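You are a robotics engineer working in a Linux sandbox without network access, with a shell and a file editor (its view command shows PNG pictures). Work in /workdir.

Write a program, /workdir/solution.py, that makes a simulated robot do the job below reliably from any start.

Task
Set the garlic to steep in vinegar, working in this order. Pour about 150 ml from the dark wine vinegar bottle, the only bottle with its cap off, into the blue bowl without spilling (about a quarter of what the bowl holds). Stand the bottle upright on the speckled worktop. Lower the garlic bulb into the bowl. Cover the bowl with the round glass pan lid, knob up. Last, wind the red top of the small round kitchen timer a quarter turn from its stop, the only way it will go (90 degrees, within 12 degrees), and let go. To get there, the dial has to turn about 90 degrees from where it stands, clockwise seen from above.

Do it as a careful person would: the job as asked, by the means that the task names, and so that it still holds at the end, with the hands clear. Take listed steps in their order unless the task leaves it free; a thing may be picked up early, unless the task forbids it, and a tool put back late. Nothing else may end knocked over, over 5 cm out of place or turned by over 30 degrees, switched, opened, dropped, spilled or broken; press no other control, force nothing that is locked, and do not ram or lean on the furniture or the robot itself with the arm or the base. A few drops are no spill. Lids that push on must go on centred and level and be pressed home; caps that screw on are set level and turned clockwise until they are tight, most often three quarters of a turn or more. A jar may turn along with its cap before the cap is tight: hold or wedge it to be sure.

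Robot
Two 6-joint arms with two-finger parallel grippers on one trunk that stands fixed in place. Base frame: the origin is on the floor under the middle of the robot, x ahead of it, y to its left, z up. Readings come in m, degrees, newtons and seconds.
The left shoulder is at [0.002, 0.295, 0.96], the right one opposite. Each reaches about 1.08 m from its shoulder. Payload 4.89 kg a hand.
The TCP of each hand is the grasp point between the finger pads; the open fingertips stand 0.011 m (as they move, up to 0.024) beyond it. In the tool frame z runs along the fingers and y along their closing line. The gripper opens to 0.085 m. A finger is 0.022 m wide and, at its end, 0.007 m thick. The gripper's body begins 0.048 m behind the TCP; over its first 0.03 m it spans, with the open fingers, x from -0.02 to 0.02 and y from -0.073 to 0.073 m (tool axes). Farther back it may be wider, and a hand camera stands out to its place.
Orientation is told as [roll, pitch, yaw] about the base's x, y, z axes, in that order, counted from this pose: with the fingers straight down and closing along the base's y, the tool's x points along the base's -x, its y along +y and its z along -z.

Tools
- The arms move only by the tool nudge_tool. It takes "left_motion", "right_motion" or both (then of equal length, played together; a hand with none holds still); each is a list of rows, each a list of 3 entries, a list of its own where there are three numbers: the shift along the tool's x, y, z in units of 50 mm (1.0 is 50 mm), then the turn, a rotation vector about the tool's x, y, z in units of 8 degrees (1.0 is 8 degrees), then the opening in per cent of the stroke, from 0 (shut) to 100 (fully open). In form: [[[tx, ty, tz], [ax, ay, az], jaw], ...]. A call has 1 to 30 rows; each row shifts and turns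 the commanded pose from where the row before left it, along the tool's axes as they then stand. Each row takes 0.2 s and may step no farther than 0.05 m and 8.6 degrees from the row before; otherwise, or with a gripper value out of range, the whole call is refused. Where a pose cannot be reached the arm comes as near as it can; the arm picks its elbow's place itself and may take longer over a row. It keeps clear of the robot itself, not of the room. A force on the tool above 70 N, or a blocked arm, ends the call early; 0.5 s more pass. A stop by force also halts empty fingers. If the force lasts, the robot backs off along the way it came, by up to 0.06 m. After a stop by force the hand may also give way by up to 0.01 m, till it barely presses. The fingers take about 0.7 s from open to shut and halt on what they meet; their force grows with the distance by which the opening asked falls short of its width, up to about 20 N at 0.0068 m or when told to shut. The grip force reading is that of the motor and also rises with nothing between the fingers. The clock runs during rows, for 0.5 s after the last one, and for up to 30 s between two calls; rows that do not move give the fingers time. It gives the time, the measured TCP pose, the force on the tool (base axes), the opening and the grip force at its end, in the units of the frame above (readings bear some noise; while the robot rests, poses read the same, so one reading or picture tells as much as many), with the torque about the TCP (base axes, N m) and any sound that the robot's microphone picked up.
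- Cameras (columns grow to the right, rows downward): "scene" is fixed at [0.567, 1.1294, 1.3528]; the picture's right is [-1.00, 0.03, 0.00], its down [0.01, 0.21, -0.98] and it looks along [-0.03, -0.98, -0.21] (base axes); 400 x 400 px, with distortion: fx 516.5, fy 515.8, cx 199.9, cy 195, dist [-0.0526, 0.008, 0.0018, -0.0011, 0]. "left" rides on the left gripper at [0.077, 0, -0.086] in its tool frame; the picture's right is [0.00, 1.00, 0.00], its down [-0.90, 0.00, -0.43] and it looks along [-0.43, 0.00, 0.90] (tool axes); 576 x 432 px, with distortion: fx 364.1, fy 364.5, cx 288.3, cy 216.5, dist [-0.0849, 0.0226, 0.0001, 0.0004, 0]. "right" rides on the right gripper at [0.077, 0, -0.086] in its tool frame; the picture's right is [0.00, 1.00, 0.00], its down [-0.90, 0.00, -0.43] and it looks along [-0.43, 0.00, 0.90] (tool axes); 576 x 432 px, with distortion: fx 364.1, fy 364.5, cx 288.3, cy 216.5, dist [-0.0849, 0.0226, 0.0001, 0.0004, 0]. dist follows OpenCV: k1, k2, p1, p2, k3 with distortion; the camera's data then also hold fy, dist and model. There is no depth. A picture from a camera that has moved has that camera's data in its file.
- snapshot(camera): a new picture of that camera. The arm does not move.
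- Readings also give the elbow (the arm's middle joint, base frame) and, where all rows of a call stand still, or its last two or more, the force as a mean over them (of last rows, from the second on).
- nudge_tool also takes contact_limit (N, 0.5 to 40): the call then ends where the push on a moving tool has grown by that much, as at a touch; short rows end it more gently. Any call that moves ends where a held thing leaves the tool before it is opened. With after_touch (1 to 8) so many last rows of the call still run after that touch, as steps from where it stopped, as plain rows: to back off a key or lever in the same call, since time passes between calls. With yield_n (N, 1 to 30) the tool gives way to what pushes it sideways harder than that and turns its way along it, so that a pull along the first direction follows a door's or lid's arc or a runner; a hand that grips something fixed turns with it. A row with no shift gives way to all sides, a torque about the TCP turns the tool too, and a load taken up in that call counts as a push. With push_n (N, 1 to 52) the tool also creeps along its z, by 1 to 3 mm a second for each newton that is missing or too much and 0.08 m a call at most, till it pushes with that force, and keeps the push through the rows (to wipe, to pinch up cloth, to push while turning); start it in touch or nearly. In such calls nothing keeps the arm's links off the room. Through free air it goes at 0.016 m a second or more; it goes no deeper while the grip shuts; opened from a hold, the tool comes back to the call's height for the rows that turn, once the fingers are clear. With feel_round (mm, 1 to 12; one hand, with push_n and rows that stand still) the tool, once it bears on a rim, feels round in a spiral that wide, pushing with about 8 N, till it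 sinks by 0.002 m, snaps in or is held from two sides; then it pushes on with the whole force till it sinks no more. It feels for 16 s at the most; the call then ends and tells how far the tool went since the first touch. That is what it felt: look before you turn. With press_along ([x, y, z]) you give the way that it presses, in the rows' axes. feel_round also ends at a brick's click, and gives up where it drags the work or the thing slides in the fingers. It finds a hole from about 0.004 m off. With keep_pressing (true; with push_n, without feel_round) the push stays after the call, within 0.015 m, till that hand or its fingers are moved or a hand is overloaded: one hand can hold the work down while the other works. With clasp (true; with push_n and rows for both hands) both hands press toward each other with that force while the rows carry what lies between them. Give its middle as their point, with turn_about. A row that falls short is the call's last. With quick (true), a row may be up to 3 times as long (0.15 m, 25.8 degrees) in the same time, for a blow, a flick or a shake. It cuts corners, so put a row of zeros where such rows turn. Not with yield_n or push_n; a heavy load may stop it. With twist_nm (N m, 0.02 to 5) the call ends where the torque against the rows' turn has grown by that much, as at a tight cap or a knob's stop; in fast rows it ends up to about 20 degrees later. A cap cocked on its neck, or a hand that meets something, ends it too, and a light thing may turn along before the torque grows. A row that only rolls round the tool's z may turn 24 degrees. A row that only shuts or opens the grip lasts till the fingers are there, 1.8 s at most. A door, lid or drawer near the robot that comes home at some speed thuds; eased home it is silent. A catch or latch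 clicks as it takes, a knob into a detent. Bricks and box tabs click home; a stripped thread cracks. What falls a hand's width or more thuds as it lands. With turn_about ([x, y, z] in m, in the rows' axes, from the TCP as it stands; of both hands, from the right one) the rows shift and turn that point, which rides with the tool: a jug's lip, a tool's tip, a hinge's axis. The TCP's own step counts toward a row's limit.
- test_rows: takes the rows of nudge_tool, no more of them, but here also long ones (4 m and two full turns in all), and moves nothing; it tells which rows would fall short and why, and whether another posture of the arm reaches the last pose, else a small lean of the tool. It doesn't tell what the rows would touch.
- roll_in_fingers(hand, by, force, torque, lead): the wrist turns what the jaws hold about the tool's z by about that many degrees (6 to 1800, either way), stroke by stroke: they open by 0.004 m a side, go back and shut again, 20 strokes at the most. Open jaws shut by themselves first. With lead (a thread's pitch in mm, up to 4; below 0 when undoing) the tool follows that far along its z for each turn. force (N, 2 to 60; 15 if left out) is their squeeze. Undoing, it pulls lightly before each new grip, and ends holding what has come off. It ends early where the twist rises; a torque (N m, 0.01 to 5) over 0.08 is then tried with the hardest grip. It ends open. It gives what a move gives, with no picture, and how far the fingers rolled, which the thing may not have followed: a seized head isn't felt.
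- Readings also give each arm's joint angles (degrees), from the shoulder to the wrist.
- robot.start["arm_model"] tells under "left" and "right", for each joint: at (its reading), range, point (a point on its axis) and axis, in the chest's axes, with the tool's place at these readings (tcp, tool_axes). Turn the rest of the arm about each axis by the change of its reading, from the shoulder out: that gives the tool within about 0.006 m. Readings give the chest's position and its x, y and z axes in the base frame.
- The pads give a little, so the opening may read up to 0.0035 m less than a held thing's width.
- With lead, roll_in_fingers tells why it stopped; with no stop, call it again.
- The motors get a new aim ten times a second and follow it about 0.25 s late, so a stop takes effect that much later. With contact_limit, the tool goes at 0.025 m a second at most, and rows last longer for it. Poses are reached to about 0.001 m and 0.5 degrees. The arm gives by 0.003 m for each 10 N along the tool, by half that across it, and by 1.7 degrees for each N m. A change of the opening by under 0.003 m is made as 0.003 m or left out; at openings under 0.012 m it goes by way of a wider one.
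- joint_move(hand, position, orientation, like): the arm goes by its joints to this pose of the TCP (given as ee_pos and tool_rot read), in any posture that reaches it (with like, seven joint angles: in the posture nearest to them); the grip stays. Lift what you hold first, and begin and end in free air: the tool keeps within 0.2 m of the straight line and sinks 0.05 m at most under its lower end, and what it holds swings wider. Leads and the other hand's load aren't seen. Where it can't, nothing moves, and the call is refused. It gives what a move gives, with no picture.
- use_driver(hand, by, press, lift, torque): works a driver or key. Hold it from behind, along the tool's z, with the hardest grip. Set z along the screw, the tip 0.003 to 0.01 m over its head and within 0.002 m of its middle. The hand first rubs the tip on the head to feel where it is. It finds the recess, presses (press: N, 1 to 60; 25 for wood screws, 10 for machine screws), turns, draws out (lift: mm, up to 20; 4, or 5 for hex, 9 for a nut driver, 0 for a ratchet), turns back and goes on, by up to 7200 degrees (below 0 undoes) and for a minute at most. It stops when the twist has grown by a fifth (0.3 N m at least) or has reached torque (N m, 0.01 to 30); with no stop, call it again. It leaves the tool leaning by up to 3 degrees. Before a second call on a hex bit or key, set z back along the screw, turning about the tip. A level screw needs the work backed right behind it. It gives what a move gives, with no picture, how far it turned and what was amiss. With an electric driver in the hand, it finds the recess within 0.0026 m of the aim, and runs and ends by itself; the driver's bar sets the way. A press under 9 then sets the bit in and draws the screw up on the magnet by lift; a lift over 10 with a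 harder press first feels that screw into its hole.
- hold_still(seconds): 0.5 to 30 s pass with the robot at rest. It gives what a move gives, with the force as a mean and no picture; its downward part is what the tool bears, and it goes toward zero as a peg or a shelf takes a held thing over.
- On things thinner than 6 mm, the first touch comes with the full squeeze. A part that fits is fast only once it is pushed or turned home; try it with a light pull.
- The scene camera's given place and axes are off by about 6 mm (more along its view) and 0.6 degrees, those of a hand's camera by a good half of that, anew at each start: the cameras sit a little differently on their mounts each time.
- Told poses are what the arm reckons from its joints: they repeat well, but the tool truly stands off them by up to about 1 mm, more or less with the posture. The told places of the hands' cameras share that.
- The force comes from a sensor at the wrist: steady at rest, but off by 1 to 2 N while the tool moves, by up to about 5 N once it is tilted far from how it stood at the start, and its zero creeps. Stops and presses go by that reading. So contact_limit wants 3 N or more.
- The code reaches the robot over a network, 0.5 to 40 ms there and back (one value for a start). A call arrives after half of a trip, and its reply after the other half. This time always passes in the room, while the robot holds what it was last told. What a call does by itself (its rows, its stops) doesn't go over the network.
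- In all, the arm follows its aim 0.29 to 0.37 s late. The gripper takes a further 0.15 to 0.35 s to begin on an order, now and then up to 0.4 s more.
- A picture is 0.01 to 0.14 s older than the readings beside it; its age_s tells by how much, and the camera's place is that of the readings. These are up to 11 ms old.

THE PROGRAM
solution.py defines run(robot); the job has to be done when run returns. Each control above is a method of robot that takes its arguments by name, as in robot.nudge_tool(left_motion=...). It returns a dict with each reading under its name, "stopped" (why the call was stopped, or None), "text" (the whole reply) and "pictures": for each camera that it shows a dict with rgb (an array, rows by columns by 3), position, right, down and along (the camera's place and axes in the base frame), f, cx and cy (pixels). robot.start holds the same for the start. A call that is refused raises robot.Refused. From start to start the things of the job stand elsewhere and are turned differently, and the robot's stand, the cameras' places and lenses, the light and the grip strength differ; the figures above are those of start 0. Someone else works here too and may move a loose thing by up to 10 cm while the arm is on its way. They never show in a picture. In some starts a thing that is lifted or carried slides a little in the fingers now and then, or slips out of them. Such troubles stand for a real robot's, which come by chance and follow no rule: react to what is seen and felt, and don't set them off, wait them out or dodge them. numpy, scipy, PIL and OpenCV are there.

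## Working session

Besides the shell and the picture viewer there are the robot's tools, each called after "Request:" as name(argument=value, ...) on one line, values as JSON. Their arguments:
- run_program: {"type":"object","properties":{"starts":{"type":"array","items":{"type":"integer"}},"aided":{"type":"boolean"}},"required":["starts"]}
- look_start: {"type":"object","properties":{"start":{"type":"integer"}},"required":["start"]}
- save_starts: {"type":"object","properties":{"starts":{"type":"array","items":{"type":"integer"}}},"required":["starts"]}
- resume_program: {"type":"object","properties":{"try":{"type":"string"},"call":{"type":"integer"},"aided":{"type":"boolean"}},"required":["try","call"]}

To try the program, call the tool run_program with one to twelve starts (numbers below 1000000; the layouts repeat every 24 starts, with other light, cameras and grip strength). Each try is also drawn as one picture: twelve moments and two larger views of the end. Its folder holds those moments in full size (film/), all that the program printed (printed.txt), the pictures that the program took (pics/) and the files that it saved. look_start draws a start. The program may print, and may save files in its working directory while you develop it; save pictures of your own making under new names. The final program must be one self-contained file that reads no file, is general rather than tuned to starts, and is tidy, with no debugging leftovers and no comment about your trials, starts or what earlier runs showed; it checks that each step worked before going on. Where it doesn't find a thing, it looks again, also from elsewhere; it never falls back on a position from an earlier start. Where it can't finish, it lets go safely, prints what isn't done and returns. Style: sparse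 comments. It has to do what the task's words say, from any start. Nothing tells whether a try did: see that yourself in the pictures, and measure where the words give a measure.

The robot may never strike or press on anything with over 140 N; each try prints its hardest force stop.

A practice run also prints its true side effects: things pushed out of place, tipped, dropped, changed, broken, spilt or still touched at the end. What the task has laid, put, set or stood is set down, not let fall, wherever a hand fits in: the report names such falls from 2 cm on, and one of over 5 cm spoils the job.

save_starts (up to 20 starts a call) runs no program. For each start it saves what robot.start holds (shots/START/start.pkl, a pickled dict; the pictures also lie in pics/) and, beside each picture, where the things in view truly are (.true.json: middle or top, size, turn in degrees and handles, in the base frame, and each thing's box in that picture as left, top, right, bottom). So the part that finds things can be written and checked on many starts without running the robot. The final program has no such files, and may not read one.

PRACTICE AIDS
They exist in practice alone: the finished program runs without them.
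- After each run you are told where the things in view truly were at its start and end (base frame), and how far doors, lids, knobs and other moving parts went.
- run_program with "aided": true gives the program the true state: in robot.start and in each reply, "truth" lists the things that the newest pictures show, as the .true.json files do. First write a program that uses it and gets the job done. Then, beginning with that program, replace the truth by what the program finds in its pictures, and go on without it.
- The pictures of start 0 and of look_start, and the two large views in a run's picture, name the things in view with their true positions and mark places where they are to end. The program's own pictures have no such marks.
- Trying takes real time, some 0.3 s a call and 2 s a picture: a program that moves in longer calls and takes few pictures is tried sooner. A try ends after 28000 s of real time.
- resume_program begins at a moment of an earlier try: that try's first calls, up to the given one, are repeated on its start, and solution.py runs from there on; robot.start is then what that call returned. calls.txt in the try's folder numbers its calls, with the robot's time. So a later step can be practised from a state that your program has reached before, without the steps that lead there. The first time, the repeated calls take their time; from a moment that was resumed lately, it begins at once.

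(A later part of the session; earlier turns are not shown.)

View /workdir/dev/m.png

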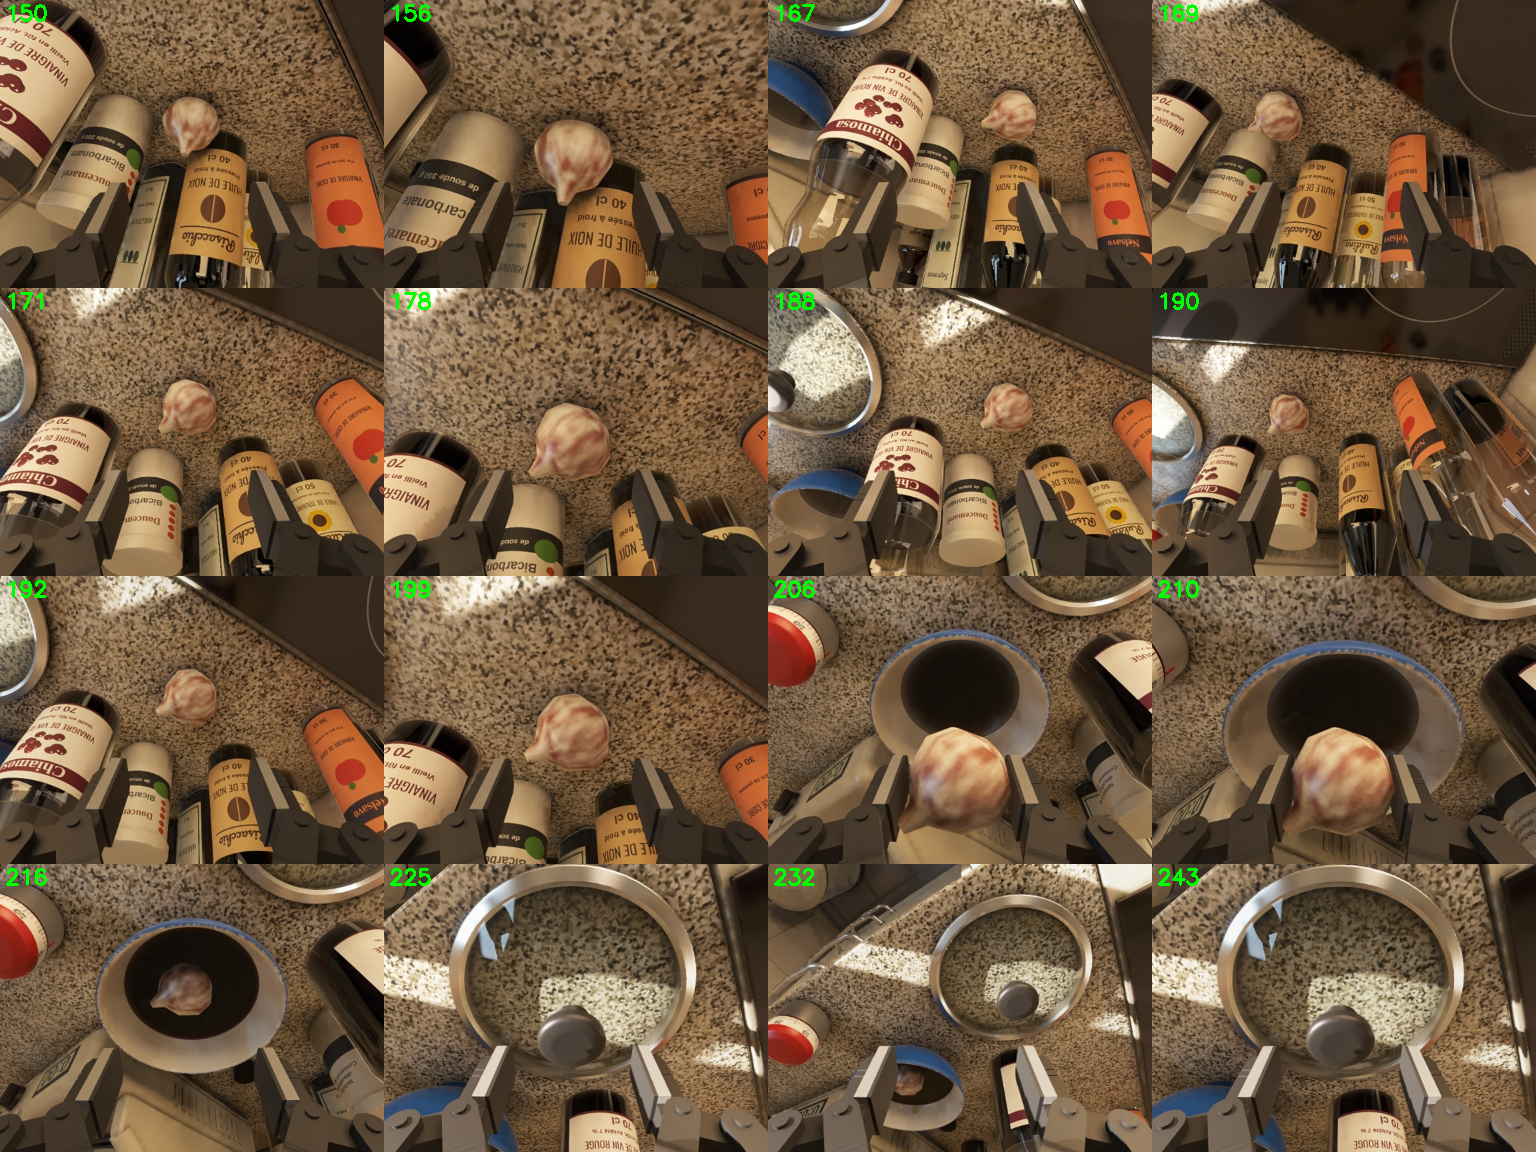

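Request:
run_program(starts=[121,124,127,130,133,136,139,142])

```text
start 121: the program ran to its end; ended at 285 s after 184 calls; force stops 0; side effects: none; picture: runs/021_start121/film.png
truly, at the start (base frame, m): wine vinegar bottle middle [0.759, 0.11, 1.071], turned -88.0 degrees; cereal bowl middle [0.56, -0.14, 0.979], turned -90.0 degrees; garlic bulb middle [0.657, 0.054, 0.973], turned 155.0 degrees; saucepan lid middle [0.486, 0.07, 0.974], turned -160.0 degrees; dial middle [0.423, -0.326, 0.993], turned to 0.0 degrees (shut 0.0, open 355.0); mixer lid middle [0.72, -0.37, 1.26], turned -90.0 degrees; mixer jug middle [0.668, -0.37, 1.129], turned -90.0 degrees; mixer dial middle [0.529, -0.43, 0.989], turned to 0.0 degrees (shut 0.0, open 90.0); kitchen timer middle [0.423, -0.326, 0.962], turned -25.0 degrees; jug mixer plug middle [0.47, -0.628, 1.1], turned -180.0 degrees; jug mixer middle [0.694, -0.37, 1.101], turned -90.0 degrees; jug mixer cord middle [0.523, -0.584, 0.972]; soy sauce bottle cap middle [0.835, -0.185, 1.112], turned -161.0 degrees; wine vinegar bottle cap middle [0.72, -0.18, 0.954], turned -90.0 degrees; bicarbonate lid middle [0.728, -0.05, 1.061], turned -162.0 degrees; back large ring knob middle [0.39, 0.195, 0.872], turned to 0.0 degrees (shut 0.0, open 150.0)
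truly, at the end (base frame, m): wine vinegar bottle middle [0.738, 0.108, 1.071], turned -58.0 degrees; cereal bowl middle [0.56, -0.14, 0.979], turned -90.0 degrees; corner worktop top [0.68, -0.24, 0.945], turned -90.0 degrees; garlic bulb middle [0.559, -0.141, 0.981], turned 125.0 degrees; saucepan lid middle [0.56, -0.141, 1.042], turned -150.0 degrees; dial middle [0.423, -0.326, 0.993], turned to 90.6 degrees (shut 0.0, open 355.0); jug mixer plug middle [0.47, -0.628, 1.1], turned -180.0 degrees; mixer lid middle [0.72, -0.37, 1.26], turned -90.0 degrees; mixer jug middle [0.668, -0.37, 1.129], turned -90.0 degrees; mixer dial middle [0.529, -0.43, 0.989], turned to 0.0 degrees (shut 0.0, open 90.0); kitchen timer middle [0.423, -0.326, 0.962], turned -26.0 degrees; jug mixer cord middle [0.523, -0.584, 0.972]; jug mixer middle [0.694, -0.37, 1.101], turned -90.0 degrees; back small ring knob middle [0.39, 0.31, 0.872], turned to 0.0 degrees (shut 0.0, open 150.0); back large ring knob middle [0.39, 0.195, 0.872], turned to 0.0 degrees (shut 0.0, open 150.0); cider vinegar bottle cap middle [0.876, 0.115, 1.166], turned -99.0 degrees
truly, parts that move: dial turns from 0 (shut) to 355 (open) degrees: 0 at the start, 0 to 91.3 on the way, 90.6 at the end; mixer dial turns from 0 (shut) to 90 (open) degrees: 0 at the start, 0 to 0 on the way, 0 at the end; back large ring knob turns from 0 (shut) to 150 (open) degrees: 0 at the start, 0 to 0 on the way, 0 at the end; back small ring knob turns from 0 (shut) to 150 (open) degrees: 0 at the start, 0 to 0 on the way, 0 at the end; front small ring knob turns from 0 (shut) to 150 (open) degrees: 0 at the start, 0 to 0 on the way, 0 at the end; top corner unit drawer slides from 0 (shut) to 475 (open) mm: 0 at the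 start, 0 to 0 on the way, 0 at the end; oven temperature dial turns from 0 (shut) to 260 (open) degrees: 0 at the start, 0 to 0 on the way, 0 at the end; second corner unit drawer slides from 0 (shut) to 475 (open) mm: 0 at the start, 0 to 0 on the way, 0 at the end
Done: about 162 ml poured, timer wound by 91 degrees

start 124: the program ran to its end; ended at 276 s after 176 calls; force stops 0; side effects: none; picture: runs/021_start124/film.png
truly, at the start (base frame, m): wine vinegar bottle middle [0.804, 0.11, 1.071], turned -159.0 degrees; cereal bowl middle [0.56, -0.14, 0.979], turned -90.0 degrees; corner worktop top [0.68, -0.24, 0.945], turned -90.0 degrees; garlic bulb middle [0.709, 0.118, 0.973], turned 5.0 degrees; saucepan lid middle [0.545, 0.063, 0.974], turned 69.0 degrees; dial middle [0.451, -0.305, 0.993], turned to 0.0 degrees (shut 0.0, open 355.0); kitchen timer middle [0.451, -0.305, 0.962], turned -49.0 degrees; mixer lid middle [0.72, -0.37, 1.26], turned -90.0 degrees; mixer jug middle [0.667, -0.37, 1.129], turned -90.0 degrees; mixer dial middle [0.529, -0.43, 0.989], turned to 0.0 degrees (shut 0.0, open 90.0); bicarbonate lid middle [0.728, -0.05, 1.061], turned -162.0 degrees; jug mixer middle [0.694, -0.37, 1.101], turned -90.0 degrees; jug mixer plug middle [0.47, -0.628, 1.1], turned 180.0 degrees; front large ring knob middle [0.39, 0.54, 0.872], turned to 0.0 degrees (shut 0.0, open 150.0); wine vinegar bottle cap middle [0.72, -0.18, 0.954], turned -90.0 degrees; bicarbonate tub middle [0.728, -0.05, 1.004], turned -162.0 degrees
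truly, at the end (base frame, m): wine vinegar bottle middle [0.761, 0.048, 1.071], turned -179.0 degrees; cereal bowl middle [0.56, -0.14, 0.979], turned -90.0 degrees; corner worktop top [0.68, -0.24, 0.945], turned -90.0 degrees; garlic bulb middle [0.558, -0.14, 0.981], turned -15.0 degrees; saucepan lid middle [0.558, -0.142, 1.042], turned 90.0 degrees; dial middle [0.452, -0.306, 0.993], turned to 90.2 degrees (shut 0.0, open 355.0); jug mixer plug middle [0.47, -0.628, 1.1], turned 180.0 degrees; mixer lid middle [0.72, -0.37, 1.26], turned -90.0 degrees; mixer jug middle [0.667, -0.37, 1.129], turned -90.0 degrees; mixer dial middle [0.529, -0.43, 0.989], turned to 0.0 degrees (shut 0.0, open 90.0); kitchen timer middle [0.452, -0.306, 0.962], turned -50.0 degrees; jug mixer cord middle [0.523, -0.584, 0.972]; jug mixer middle [0.694, -0.37, 1.101], turned -90.0 degrees
truly, parts that move: dial turns from 0 (shut) to 355 (open) degrees: 0 at the start, 0 to 90.9 on the way, 90.2 at the end; mixer dial turns from 0 (shut) to 90 (open) degrees: 0 at the start, 0 to 0 on the way, 0 at the end; front large ring knob turns from 0 (shut) to 150 (open) degrees: 0 at the start, 0 to 0 on the way, 0 at the end; back small ring knob turns from 0 (shut) to 150 (open) degrees: 0 at the start, 0 to 0 on the way, 0 at the end; back large ring knob turns from 0 (shut) to 150 (open) degrees: 0 at the start, 0 to 0 on the way, 0 at the end; front small ring knob turns from 0 (shut) to 150 (open) degrees: 0 at the start, 0 to 0 on the way, 0 at the end; top corner unit drawer slides from 0 (shut) to 475 (open) mm: 0 at the start, 0 to 0 on the way, 0 at the end
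Done: about 153 ml poured, timer wound by 92 degrees

start 127: the program ran to its end; ended at 309 s after 191 calls; force stops 0; side effects: none; picture: runs/021_start127/film.png
truly, at the start (base frame, m): wine vinegar bottle middle [0.804, 0.11, 1.071], turned -159.0 degrees; cereal bowl middle [0.516, -0.149, 0.979], turned -96.0 degrees; corner worktop top [0.68, -0.24, 0.945], turned -90.0 degrees; garlic bulb middle [0.659, 0.062, 0.973], turned -9.0 degrees; saucepan lid middle [0.5, 0.04, 0.974], turned -90.0 degrees; dial middle [0.439, -0.333, 0.993], turned to 0.0 degrees (shut 0.0, open 355.0); mixer lid middle [0.72, -0.37, 1.26], turned -90.0 degrees; kitchen timer middle [0.439, -0.333, 0.962], turned 54.0 degrees; mixer jug middle [0.668, -0.37, 1.129], turned -90.0 degrees; bicarbonate lid middle [0.728, -0.05, 1.061], turned -162.0 degrees; back large ring knob middle [0.39, 0.195, 0.872], turned to 0.0 degrees (shut 0.0, open 150.0); mixer dial middle [0.529, -0.43, 0.989], turned to 0.0 degrees (shut 0.0, open 90.0); walnut oil bottle cap middle [0.822, 0.01, 1.195], turned -134.0 degrees; bicarbonate tub middle [0.728, -0.05, 1.004], turned -162.0 degrees; back small ring knob middle [0.39, 0.31, 0.872], turned to 0.0 degrees (shut 0.0, open 150.0); jug mixer plug middle [0.47, -0.628, 1.1], turned -180.0 degrees
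truly, at the end (base frame, m): wine vinegar bottle middle [0.782, 0.108, 1.071], turned -178.0 degrees; cereal bowl middle [0.516, -0.149, 0.979], turned -96.0 degrees; corner worktop top [0.68, -0.24, 0.945], turned -90.0 degrees; garlic bulb middle [0.515, -0.15, 0.981], turned -29.0 degrees; saucepan lid middle [0.515, -0.15, 1.042], turned -80.0 degrees; dial middle [0.438, -0.333, 0.993], turned to 90.9 degrees (shut 0.0, open 355.0); jug mixer plug middle [0.47, -0.628, 1.1], turned -180.0 degrees; mixer lid middle [0.72, -0.37, 1.26], turned -90.0 degrees; mixer jug middle [0.668, -0.37, 1.129], turned -90.0 degrees; mixer dial middle [0.529, -0.43, 0.989], turned to 0.0 degrees (shut 0.0, open 90.0); kitchen timer middle [0.438, -0.333, 0.962], turned 54.0 degrees; jug mixer cord middle [0.523, -0.584, 0.972]; jug mixer middle [0.694, -0.37, 1.101], turned -90.0 degrees; back small ring knob middle [0.39, 0.31, 0.872], turned to 0.0 degrees (shut 0.0, open 150.0); back large ring knob middle [0.39, 0.195, 0.872], turned to 0.0 degrees (shut 0.0, open 150.0)
truly, parts that move: dial turns from 0 (shut) to 355 (open) degrees: 0 at the start, 0 to 91.7 on the way, 90.9 at the end; back large ring knob turns from 0 (shut) to 150 (open) degrees: 0 at the start, 0 to 0 on the way, 0 at the end; mixer dial turns from 0 (shut) to 90 (open) degrees: 0 at the start, 0 to 0 on the way, 0 at the end; back small ring knob turns from 0 (shut) to 150 (open) degrees: 0 at the start, 0 to 0 on the way, 0 at the end; front small ring knob turns from 0 (shut) to 150 (open) degrees: 0 at the start, 0 to 0 on the way, 0 at the end; top corner unit drawer slides from 0 (shut) to 475 (open) mm: 0 at the start, 0 to 0 on the way, 0 at the end; oven temperature dial turns from 0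 (shut) to 260 (open) degrees: 0 at the start, 0 to 0 on the way, 0 at the end; second corner unit drawer slides from 0 (shut) to 475 (open) mm: 0 at the start, 0 to 0 on the way, 0 at the end
Done: about 151 ml poured, timer wound by 92 degrees

start 130: the program ran to its end; ended at 288 s after 178 calls; force stops 0; side effects: none; picture: runs/021_start130/film.png
truly, at the start (base frame, m): wine vinegar bottle middle [0.854, 0.06, 1.071], turned -159.0 degrees; cereal bowl middle [0.64, -0.201, 0.979], turned 2.0 degrees; corner worktop top [0.73, -0.29, 0.945], turned -90.0 degrees; garlic bulb middle [0.721, -0.012, 0.973], turned 75.0 degrees; saucepan lid middle [0.562, 0.013, 0.974], turned -78.0 degrees; dial middle [0.477, -0.331, 0.993], turned to 0.0 degrees (shut 0.0, open 355.0); back large ring knob middle [0.44, 0.145, 0.872], turned to 0.0 degrees (shut 0.0, open 150.0); back small ring knob middle [0.44, 0.26, 0.872], turned to 0.0 degrees (shut 0.0, open 150.0); bicarbonate lid middle [0.778, -0.1, 1.061], turned -162.0 degrees; kitchen timer middle [0.477, -0.331, 0.962], turned 170.0 degrees; front small ring knob middle [0.44, 0.375, 0.872], turned to 0.0 degrees (shut 0.0, open 150.0); walnut oil bottle cap middle [0.872, -0.04, 1.195], turned -134.0 degrees; bicarbonate tub middle [0.778, -0.1, 1.004], turned -162.0 degrees
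truly, at the end (base frame, m): wine vinegar bottle middle [0.831, 0.048, 1.071], turned -149.0 degrees; cereal bowl middle [0.64, -0.201, 0.979], turned 2.0 degrees; garlic bulb middle [0.64, -0.202, 0.981], turned 55.0 degrees; saucepan lid middle [0.64, -0.198, 1.042], turned -78.0 degrees; dial middle [0.476, -0.33, 0.993], turned to 90.9 degrees (shut 0.0, open 355.0); kitchen timer middle [0.476, -0.33, 0.962], turned 170.0 degrees; jug mixer plug middle [0.52, -0.678, 1.1], turned -180.0 degrees; mixer lid middle [0.77, -0.42, 1.26], turned -90.0 degrees; mixer dial middle [0.579, -0.48, 0.989], turned to 0.0 degrees (shut 0.0, open 90.0); mixer jug middle [0.718, -0.42, 1.129], turned -90.0 degrees; jug mixer cord middle [0.573, -0.634, 0.972]
truly, parts that move: dial turns from 0 (shut) to 355 (open) degrees: 0 at the start, 0 to 91.6 on the way, 90.9 at the end; back large ring knob turns from 0 (shut) to 150 (open) degrees: 0 at the start, 0 to 0 on the way, 0 at the end; back small ring knob turns from 0 (shut) to 150 (open) degrees: 0 at the start, 0 to 0 on the way, 0 at the end; front small ring knob turns from 0 (shut) to 150 (open) degrees: 0 at the start, 0 to 0 on the way, 0 at the end; mixer dial turns from 0 (shut) to 90 (open) degrees: 0 at the start, 0 to 0 on the way, 0 at the end; top corner unit drawer slides from 0 (shut) to 475 (open) mm: 0 at the start, 0 to 0 on the way, 0 at the end
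Done: about 150 ml poured, timer wound by 92 degrees

start 133: the program ran to its end; ended at 305 s after 201 calls; force stops 0; side effects: none; picture: runs/021_start133/film.png
truly, at the start (base frame, m): wine vinegar bottle middle [0.804, 0.11, 1.071], turned -159.0 degrees; cereal bowl middle [0.56, -0.14, 0.979], turned -90.0 degrees; garlic bulb middle [0.671, 0.083, 0.973], turned -173.0 degrees; saucepan lid middle [0.5, 0.04, 0.974], turned -90.0 degrees; dial middle [0.488, -0.292, 0.993], turned to 0.0 degrees (shut 0.0, open 355.0); mixer lid middle [0.72, -0.37, 1.26], turned -90.0 degrees; mixer jug middle [0.668, -0.37, 1.129], turned -90.0 degrees; mixer dial middle [0.529, -0.43, 0.989], turned to 0.0 degrees (shut 0.0, open 90.0); kitchen timer middle [0.488, -0.292, 0.962], turned -98.0 degrees; jug mixer plug middle [0.47, -0.628, 1.1], turned -180.0 degrees; jug mixer middle [0.694, -0.37, 1.101], turned -90.0 degrees; jug mixer cord middle [0.523, -0.584, 0.972]; front large ring knob middle [0.39, 0.54, 0.872], turned to 0.0 degrees (shut 0.0, open 150.0); front small ring knob middle [0.39, 0.425, 0.872], turned to 0.0 degrees (shut 0.0, open 150.0); wine vinegar bottle cap middle [0.72, -0.18, 0.954], turned -90.0 degrees; bicarbonate lid middle [0.728, -0.05, 1.061], turned -162.0 degrees
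truly, at the end (base frame, m): wine vinegar bottle middle [0.785, 0.107, 1.071], turned -160.0 degrees; cereal bowl middle [0.56, -0.14, 0.979], turned -90.0 degrees; corner worktop top [0.68, -0.24, 0.945], turned -90.0 degrees; garlic bulb middle [0.558, -0.141, 0.981], turned 168.0 degrees; saucepan lid middle [0.559, -0.142, 1.042], turned -142.0 degrees; dial middle [0.489, -0.294, 0.993], turned to 90.0 degrees (shut 0.0, open 355.0); jug mixer plug middle [0.47, -0.628, 1.1], turned -180.0 degrees; mixer lid middle [0.72, -0.37, 1.26], turned -90.0 degrees; mixer jug middle [0.668, -0.37, 1.129], turned -90.0 degrees; mixer dial middle [0.529, -0.43, 0.989], turned to 0.0 degrees (shut 0.0, open 90.0); kitchen timer middle [0.489, -0.294, 0.962], turned -99.0 degrees; jug mixer cord middle [0.523, -0.584, 0.972]; jug mixer middle [0.694, -0.37, 1.101], turned -90.0 degrees
truly, parts that move: dial turns from 0 (shut) to 355 (open) degrees: 0 at the start, 0 to 90.9 on the way, 90 at the end; mixer dial turns from 0 (shut) to 90 (open) degrees: 0 at the start, 0 to 0 on the way, 0 at the end; front large ring knob turns from 0 (shut) to 150 (open) degrees: 0 at the start, 0 to 0 on the way, 0 at the end; front small ring knob turns from 0 (shut) to 150 (open) degrees: 0 at the start, 0 to 0 on the way, 0 at the end; back small ring knob turns from 0 (shut) to 150 (open) degrees: 0 at the start, 0 to 0 on the way, 0 at the end; back large ring knob turns from 0 (shut) to 150 (open) degrees: 0 at the start, 0 to 0 on the way, 0 at the end; top corner unit drawer slides from 0 (shut) to 475 (open) mm: 0 at the start, 0 to 0 on the way, 0 at the end
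cover_bowl: the lid slipped out
Done: about 154 ml poured, timer wound by 92 degrees

start 136: the program ran to its end; ended at 303 s after 197 calls; force stops 0; side effects: none; picture: runs/021_start136/film.png
truly, at the start (base frame, m): wine vinegar bottle middle [0.87, 0.114, 1.071], turned -97.0 degrees; cereal bowl middle [0.685, -0.143, 0.979], turned -88.0 degrees; corner worktop top [0.78, -0.24, 0.945], turned -90.0 degrees; garlic bulb middle [0.739, 0.002, 0.973], turned -176.0 degrees; saucepan lid middle [0.6, 0.04, 0.974], turned -90.0 degrees; dial middle [0.558, -0.378, 0.993], turned to 0.0 degrees (shut 0.0, open 355.0); front large ring knob middle [0.49, 0.54, 0.872], turned to 0.0 degrees (shut 0.0, open 150.0); front small ring knob middle [0.49, 0.425, 0.872], turned to 0.0 degrees (shut 0.0, open 150.0); kitchen timer middle [0.558, -0.378, 0.962], turned -66.0 degrees
truly, at the end (base frame, m): wine vinegar bottle middle [0.845, 0.108, 1.071], turned -87.0 degrees; cereal bowl middle [0.685, -0.143, 0.979], turned -88.0 degrees; garlic bulb middle [0.684, -0.143, 0.981], turned -166.0 degrees; saucepan lid middle [0.685, -0.141, 1.042], turned -140.0 degrees; dial middle [0.557, -0.377, 0.993], turned to 90.7 degrees (shut 0.0, open 355.0); jug mixer plug middle [0.57, -0.628, 1.1], turned 180.0 degrees; kitchen timer middle [0.557, -0.377, 0.962], turned -66.0 degrees; mixer dial middle [0.629, -0.43, 0.989], turned to 0.0 degrees (shut 0.0, open 90.0); mixer lid middle [0.82, -0.37, 1.26], turned -90.0 degrees; mixer jug middle [0.767, -0.37, 1.129], turned -90.0 degrees; jug mixer cord middle [0.623, -0.584, 0.972]
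truly, parts that move: dial turns from 0 (shut) to 355 (open) degrees: 0 at the start, 0 to 91.5 on the way, 90.7 at the end; front large ring knob turns from 0 (shut) to 150 (open) degrees: 0 at the start, 0 to 0 on the way, 0 at the end; front small ring knob turns from 0 (shut) to 150 (open) degrees: 0 at the start, 0 to 0 on the way, 0 at the end; back small ring knob turns from 0 (shut) to 150 (open) degrees: 0 at the start, 0 to 0 on the way, 0 at the end; back large ring knob turns from 0 (shut) to 150 (open) degrees: 0 at the start, 0 to 0 on the way, 0 at the end; mixer dial turns from 0 (shut) to 90 (open) degrees: 0 at the start, 0 to 0 on the way, 0 at the end; top corner unit drawer slides from 0 (shut) to 475 (open) mm: 0 at the start, 0 to 0 on the way, 0 at the end
cover_bowl: the lid is slipping
cover_bowl: the lid slipped out
Done: about 145 ml poured, timer wound by 92 degrees

start 139: the program ran to its end; ended at 308 s after 195 calls; force stops 0; side effects: none; picture: runs/021_start139/film.png
truly, at the start (base frame, m): wine vinegar bottle middle [0.782, 0.066, 1.071], turned -7.0 degrees; cereal bowl middle [0.56, -0.19, 0.979], turned -90.0 degrees; garlic bulb middle [0.67, 0.033, 0.973], turned 134.0 degrees; saucepan lid middle [0.5, -0.01, 0.974], turned -90.0 degrees; dial middle [0.43, -0.282, 0.993], turned to 0.0 degrees (shut 0.0, open 355.0); mixer lid middle [0.72, -0.42, 1.26], turned -90.0 degrees; mixer jug middle [0.668, -0.42, 1.129], turned -90.0 degrees; kitchen timer middle [0.43, -0.282, 0.962], turned 110.0 degrees; mixer dial middle [0.529, -0.48, 0.989], turned to 0.0 degrees (shut 0.0, open 90.0); front large ring knob middle [0.39, 0.49, 0.872], turned to 0.0 degrees (shut 0.0, open 150.0);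 jug mixer middle [0.694, -0.42, 1.101], turned -90.0 degrees; front small ring knob middle [0.39, 0.375, 0.872], turned to 0.0 degrees (shut 0.0, open 150.0); jug mixer cord middle [0.523, -0.634, 0.972]; wine vinegar bottle cap middle [0.72, -0.23, 0.954], turned -90.0 degrees; bicarbonate lid middle [0.728, -0.1, 1.061], turned -162.0 degrees; soy sauce bottle cap middle [0.835, -0.235, 1.112], turned -161.0 degrees
truly, at the end (base frame, m): wine vinegar bottle middle [0.759, 0.048, 1.071], turned 3.0 degrees; cereal bowl middle [0.56, -0.19, 0.979], turned -90.0 degrees; garlic bulb middle [0.561, -0.19, 0.981], turned 113.0 degrees; saucepan lid middle [0.561, -0.19, 1.042], turned -109.0 degrees; dial middle [0.43, -0.282, 0.993], turned to 90.8 degrees (shut 0.0, open 355.0); mixer lid middle [0.72, -0.42, 1.26], turned -90.0 degrees; mixer jug middle [0.668, -0.42, 1.129], turned -90.0 degrees; jug mixer plug middle [0.47, -0.678, 1.1], turned -180.0 degrees; mixer dial middle [0.529, -0.48, 0.989], turned to 0.0 degrees (shut 0.0, open 90.0); kitchen timer middle [0.43, -0.282, 0.962], turned 110.0 degrees; jug mixer cord middle [0.523, -0.634, 0.972]; jug mixer middle [0.694, -0.42, 1.101], turned -90.0 degrees; back small ring knob middle [0.39, 0.26, 0.872], turned to 0.0 degrees (shut 0.0, open 150.0); front small ring knob middle [0.39, 0.375, 0.872], turned to 0.0 degrees (shut 0.0, open 150.0); back large ring knob middle [0.39, 0.145, 0.872], turned to 0.0 degrees (shut 0.0, open 150.0)
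truly, parts that move: dial turns from 0 (shut) to 355 (open) degrees: 0 at the start, 0 to 91.5 on the way, 90.8 at the end; mixer dial turns from 0 (shut) to 90 (open) degrees: 0 at the start, 0 to 0 on the way, 0 at the end; front large ring knob turns from 0 (shut) to 150 (open) degrees: 0 at the start, 0 to 0 on the way, 0 at the end; front small ring knob turns from 0 (shut) to 150 (open) degrees: 0 at the start, 0 to 0 on the way, 0 at the end; back small ring knob turns from 0 (shut) to 150 (open) degrees: 0 at the start, 0 to 0 on the way, 0 at the end; back large ring knob turns from 0 (shut) to 150 (open) degrees: 0 at the start, 0 to 0 on the way, 0 at the end; top corner unit drawer slides from 0 (shut) to 475 (open) mm: 0 at the start, 0 to 0 on the way, 0 at the end; oven temperature dial turns from 0 (shut) to 260 (open) degrees: 0 at the start, 0 to 0 on the way, 0 at the end
Done: about 151 ml poured, timer wound by 92 degrees

start 142: the program ran to its end; ended at 282 s after 180 calls; force stops 0; side effects: none; picture: runs/021_start142/film.png
truly, at the start (base frame, m): wine vinegar bottle middle [0.804, 0.11, 1.071], turned -159.0 degrees; cereal bowl middle [0.56, -0.14, 0.979], turned -90.0 degrees; corner worktop top [0.68, -0.24, 0.945], turned -90.0 degrees; garlic bulb middle [0.701, 0.09, 0.973], turned 107.0 degrees; saucepan lid middle [0.488, 0.071, 0.974], turned -85.0 degrees; dial middle [0.416, -0.247, 0.993], turned to 0.0 degrees (shut 0.0, open 355.0); back large ring knob middle [0.39, 0.195, 0.872], turned to 0.0 degrees (shut 0.0, open 150.0); bicarbonate lid middle [0.728, -0.05, 1.061], turned -162.0 degrees; kitchen timer middle [0.416, -0.247, 0.962], turned -67.0 degrees; walnut oil bottle cap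 middle [0.822, 0.01, 1.195], turned -134.0 degrees; back small ring knob middle [0.39, 0.31, 0.872], turned to 0.0 degrees (shut 0.0, open 150.0); bicarbonate tub middle [0.728, -0.05, 1.004], turned -162.0 degrees; mixer lid middle [0.72, -0.37, 1.26], turned -90.0 degrees; cider vinegar bottle cap middle [0.876, 0.115, 1.166], turned -99.0 degrees; walnut oil bottle middle [0.822, 0.01, 1.075], turned -134.0 degrees; mixer jug middle [0.668, -0.37, 1.129], turned -90.0 degrees
truly, at the end (base frame, m): wine vinegar bottle middle [0.786, 0.107, 1.071], turned -158.0 degrees; cereal bowl middle [0.56, -0.14, 0.979], turned -90.0 degrees; corner worktop top [0.68, -0.24, 0.945], turned -90.0 degrees; garlic bulb middle [0.558, -0.141, 0.981], turned 88.0 degrees; saucepan lid middle [0.559, -0.141, 1.042], turned -105.0 degrees; dial middle [0.416, -0.248, 0.993], turned to 89.2 degrees (shut 0.0, open 355.0); jug mixer plug middle [0.47, -0.628, 1.1], turned -180.0 degrees; mixer lid middle [0.72, -0.37, 1.26], turned -90.0 degrees; mixer jug middle [0.668, -0.37, 1.129], turned -90.0 degrees; mixer dial middle [0.529, -0.43, 0.989], turned to 0.0 degrees (shut 0.0, open 90.0); kitchen timer middle [0.416, -0.248, 0.962], turned -69.0 degrees; jug mixer cord middle [0.523, -0.584, 0.972]; jug mixer middle [0.694, -0.37, 1.101], turned -90.0 degrees
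truly, parts that move: dial turns from 0 (shut) to 355 (open) degrees: 0 at the start, 0 to 90 on the way, 89.2 at the end; back large ring knob turns from 0 (shut) to 150 (open) degrees: 0 at the start, 0 to 0 on the way, 0 at the end; back small ring knob turns from 0 (shut) to 150 (open) degrees: 0 at the start, 0 to 0 on the way, 0 at the end; front small ring knob turns from 0 (shut) to 150 (open) degrees: 0 at the start, 0 to 0 on the way, 0 at the end; mixer dial turns from 0 (shut) to 90 (open) degrees: 0 at the start, 0 to 0 on the way, 0 at the end; top corner unit drawer slides from 0 (shut) to 475 (open) mm: 0 at the start, 0 to 0 on the way, 0 at the end
Done: about 150 ml poured, timer wound by 92 degrees
```

```bash
cd /workdir/runs && grep -H -E "slip|left the|left its|met some|held up" 009_*/printed.txt 010_*/printed.txt 011_*/printed.txt 012_*/printed.txt 014_*/printed.txt 015_*/printed.txt 016_*/printed.txt 017_*/printed.txt 018_*/printed.txt | cut -c1-150; ls -d 0{09,10,11,12,14,15}_* | wc -l; cd /workdir; diff <(sed -n '/def cover_bowl/,/def wind_timer/p' dev/final_v1.py) <(sed -n '/def cover_bowl/,/def wind_timer/p' solution.py); diff <(sed -n '/def pick_up/,/def settle/p' dev/final_v1.py) <(sed -n '/def pick_up/,/def settle/p' solution.py); for s in 133 136; do echo $s; tail -n 62 runs/021_start$s/calls.txt | awk '{printf "%s:%s:%s ", $1,$2,substr($4,1,2)}'; echo; done
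```

```text
009_start5/printed.txt:add_garlic: the left hand met something
010_start11/printed.txt:add_garlic: the hand met something on its way to the garlic
010_start2/printed.txt:wind_timer: the right arm was held up: stopped in row 12 (right hand): the arm was blocked; the commanded pose is now the measu
010_start2/printed.txt:wind_timer: the right arm was held up: stopped in row 4 (right hand): the arm was blocked (forearm on something outside); the c
010_start2/printed.txt:wind_timer: the right arm was held up: stopped in row 3 (right hand): the arm was blocked (forearm on something outside); the c
010_start2/printed.txt:wind_timer: the right arm was held up: stopped in row 3 (right hand): the arm was blocked (forearm on something outside); the c
010_start2/printed.txt:wind_timer: the right arm was held up: stopped in row 3 (right hand): the arm was blocked (forearm on something outside); the c
010_start2/printed.txt:wind_timer: the right arm was held up: stopped in row 3 (right hand): the arm was blocked (forearm on something outside); the c
010_start2/printed.txt:Stopped: the right arm was held up: stopped in row 3 (right hand): the arm was blocked (forearm on something outside); the comm
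017_start31/printed.txt:   STOPPED stopped in row 7 (left hand): the held thing left the tool; the commanded pose is now the measured one
017_start31/printed.txt:pour: the bottle slipped out
45
13,14c13
<             self.pick_up(lid, grips, LID_OPENING, widths=(.03, .047), short=.03)
<             arm.go(arm.position + .02 * UP, stride=.01)
---
>             self.pick_up(lid, grips, LID_OPENING, widths=(.03, .047), short=.03, lift=.032)
1c1
<     def pick_up(self, thing, choose, opening, widths, short):
---
>     def pick_up(self, thing, choose, opening, widths, short, lift):
6c6
<         arm.go(arm.position + .012 * UP, stride=.006)
---
>         arm.go(arm.position + lift * UP, stride=.008)
133
140:202.8:sn 141:205.3:nu 142:205.3:sn 143:207.8:nu 144:207.8:sn 145:210.9:nu 146:214.1:nu 147:215.3:nu 148:218.1:nu 149:218.1:sn 150:221.1:nu 151:221.1:sn 152:223.6:nu 153:223.6:sn 154:226.1:nu 155:226.1:sn 156:228.6:nu 157:228.6:sn 158:231.3:nu 159:233.4:nu 160:235.2:nu 161:237.6:nu 162:239.2:nu 163:240.8:nu 164:240.8:sn 165:243.0:nu 166:243.0:sn 167:245.6:nu 168:245.6:sn 169:248.2:nu 170:248.2:sn 171:250.8:nu 172:250.8:sn 173:253.3:nu 174:253.3:sn 175:256.1:nu 176:257.9:nu 177:260.1:nu 178:265.3:nu 179:265.3:sn 180:267.5:nu 181:267.5:sn 182:270.3:nu 183:271.5:nu 184:274.4:nu 185:274.4:sn 186:274.7:sn 187:279.1:nu 188:282.0:nu 189:282.0:sn 190:284.5:nu 191:284.5:sn 192:286.9:nu 193:286.9:sn 194:289.4:nu 195:291.2:nu 196:291.2:sn 197:297.5:nu 198:297.5:sn 199:299.2:nu 200:301.6:nu 201:304.8:nu 
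136
136:203.2:nu 137:203.2:sn 138:205.7:nu 139:205.7:sn 140:208.8:nu 141:212.0:nu 142:213.2:nu 143:216.0:nu 144:216.0:sn 145:219.1:nu 146:219.1:sn 147:221.7:nu 148:221.7:sn 149:224.2:nu 150:224.2:sn 151:226.7:nu 152:226.7:sn 153:229.3:nu 154:231.1:nu 155:233.3:nu 156:234.1:nu 157:236.5:nu 158:238.2:nu 159:239.7:nu 160:239.7:sn 161:241.9:nu 162:241.9:sn 163:244.6:nu 164:244.6:sn 165:247.1:nu 166:247.2:sn 167:249.7:nu 168:249.7:sn 169:252.2:nu 170:252.2:sn 171:254.8:nu 172:256.6:nu 173:258.8:nu 174:263.4:nu 175:263.4:sn 176:265.6:nu 177:265.6:sn 178:268.4:nu 179:269.8:nu 180:272.6:nu 181:272.6:sn 182:273.0:sn 183:277.3:nu 184:280.4:nu 185:280.4:sn 186:282.9:nu 187:282.9:sn 188:285.4:nu 189:285.4:sn 190:287.8:nu 191:289.6:nu 192:289.6:sn 193:295.8:nu 194:295.9:sn 195:297.5:nu 196:299.9:nu 197:302.9:nu 
```

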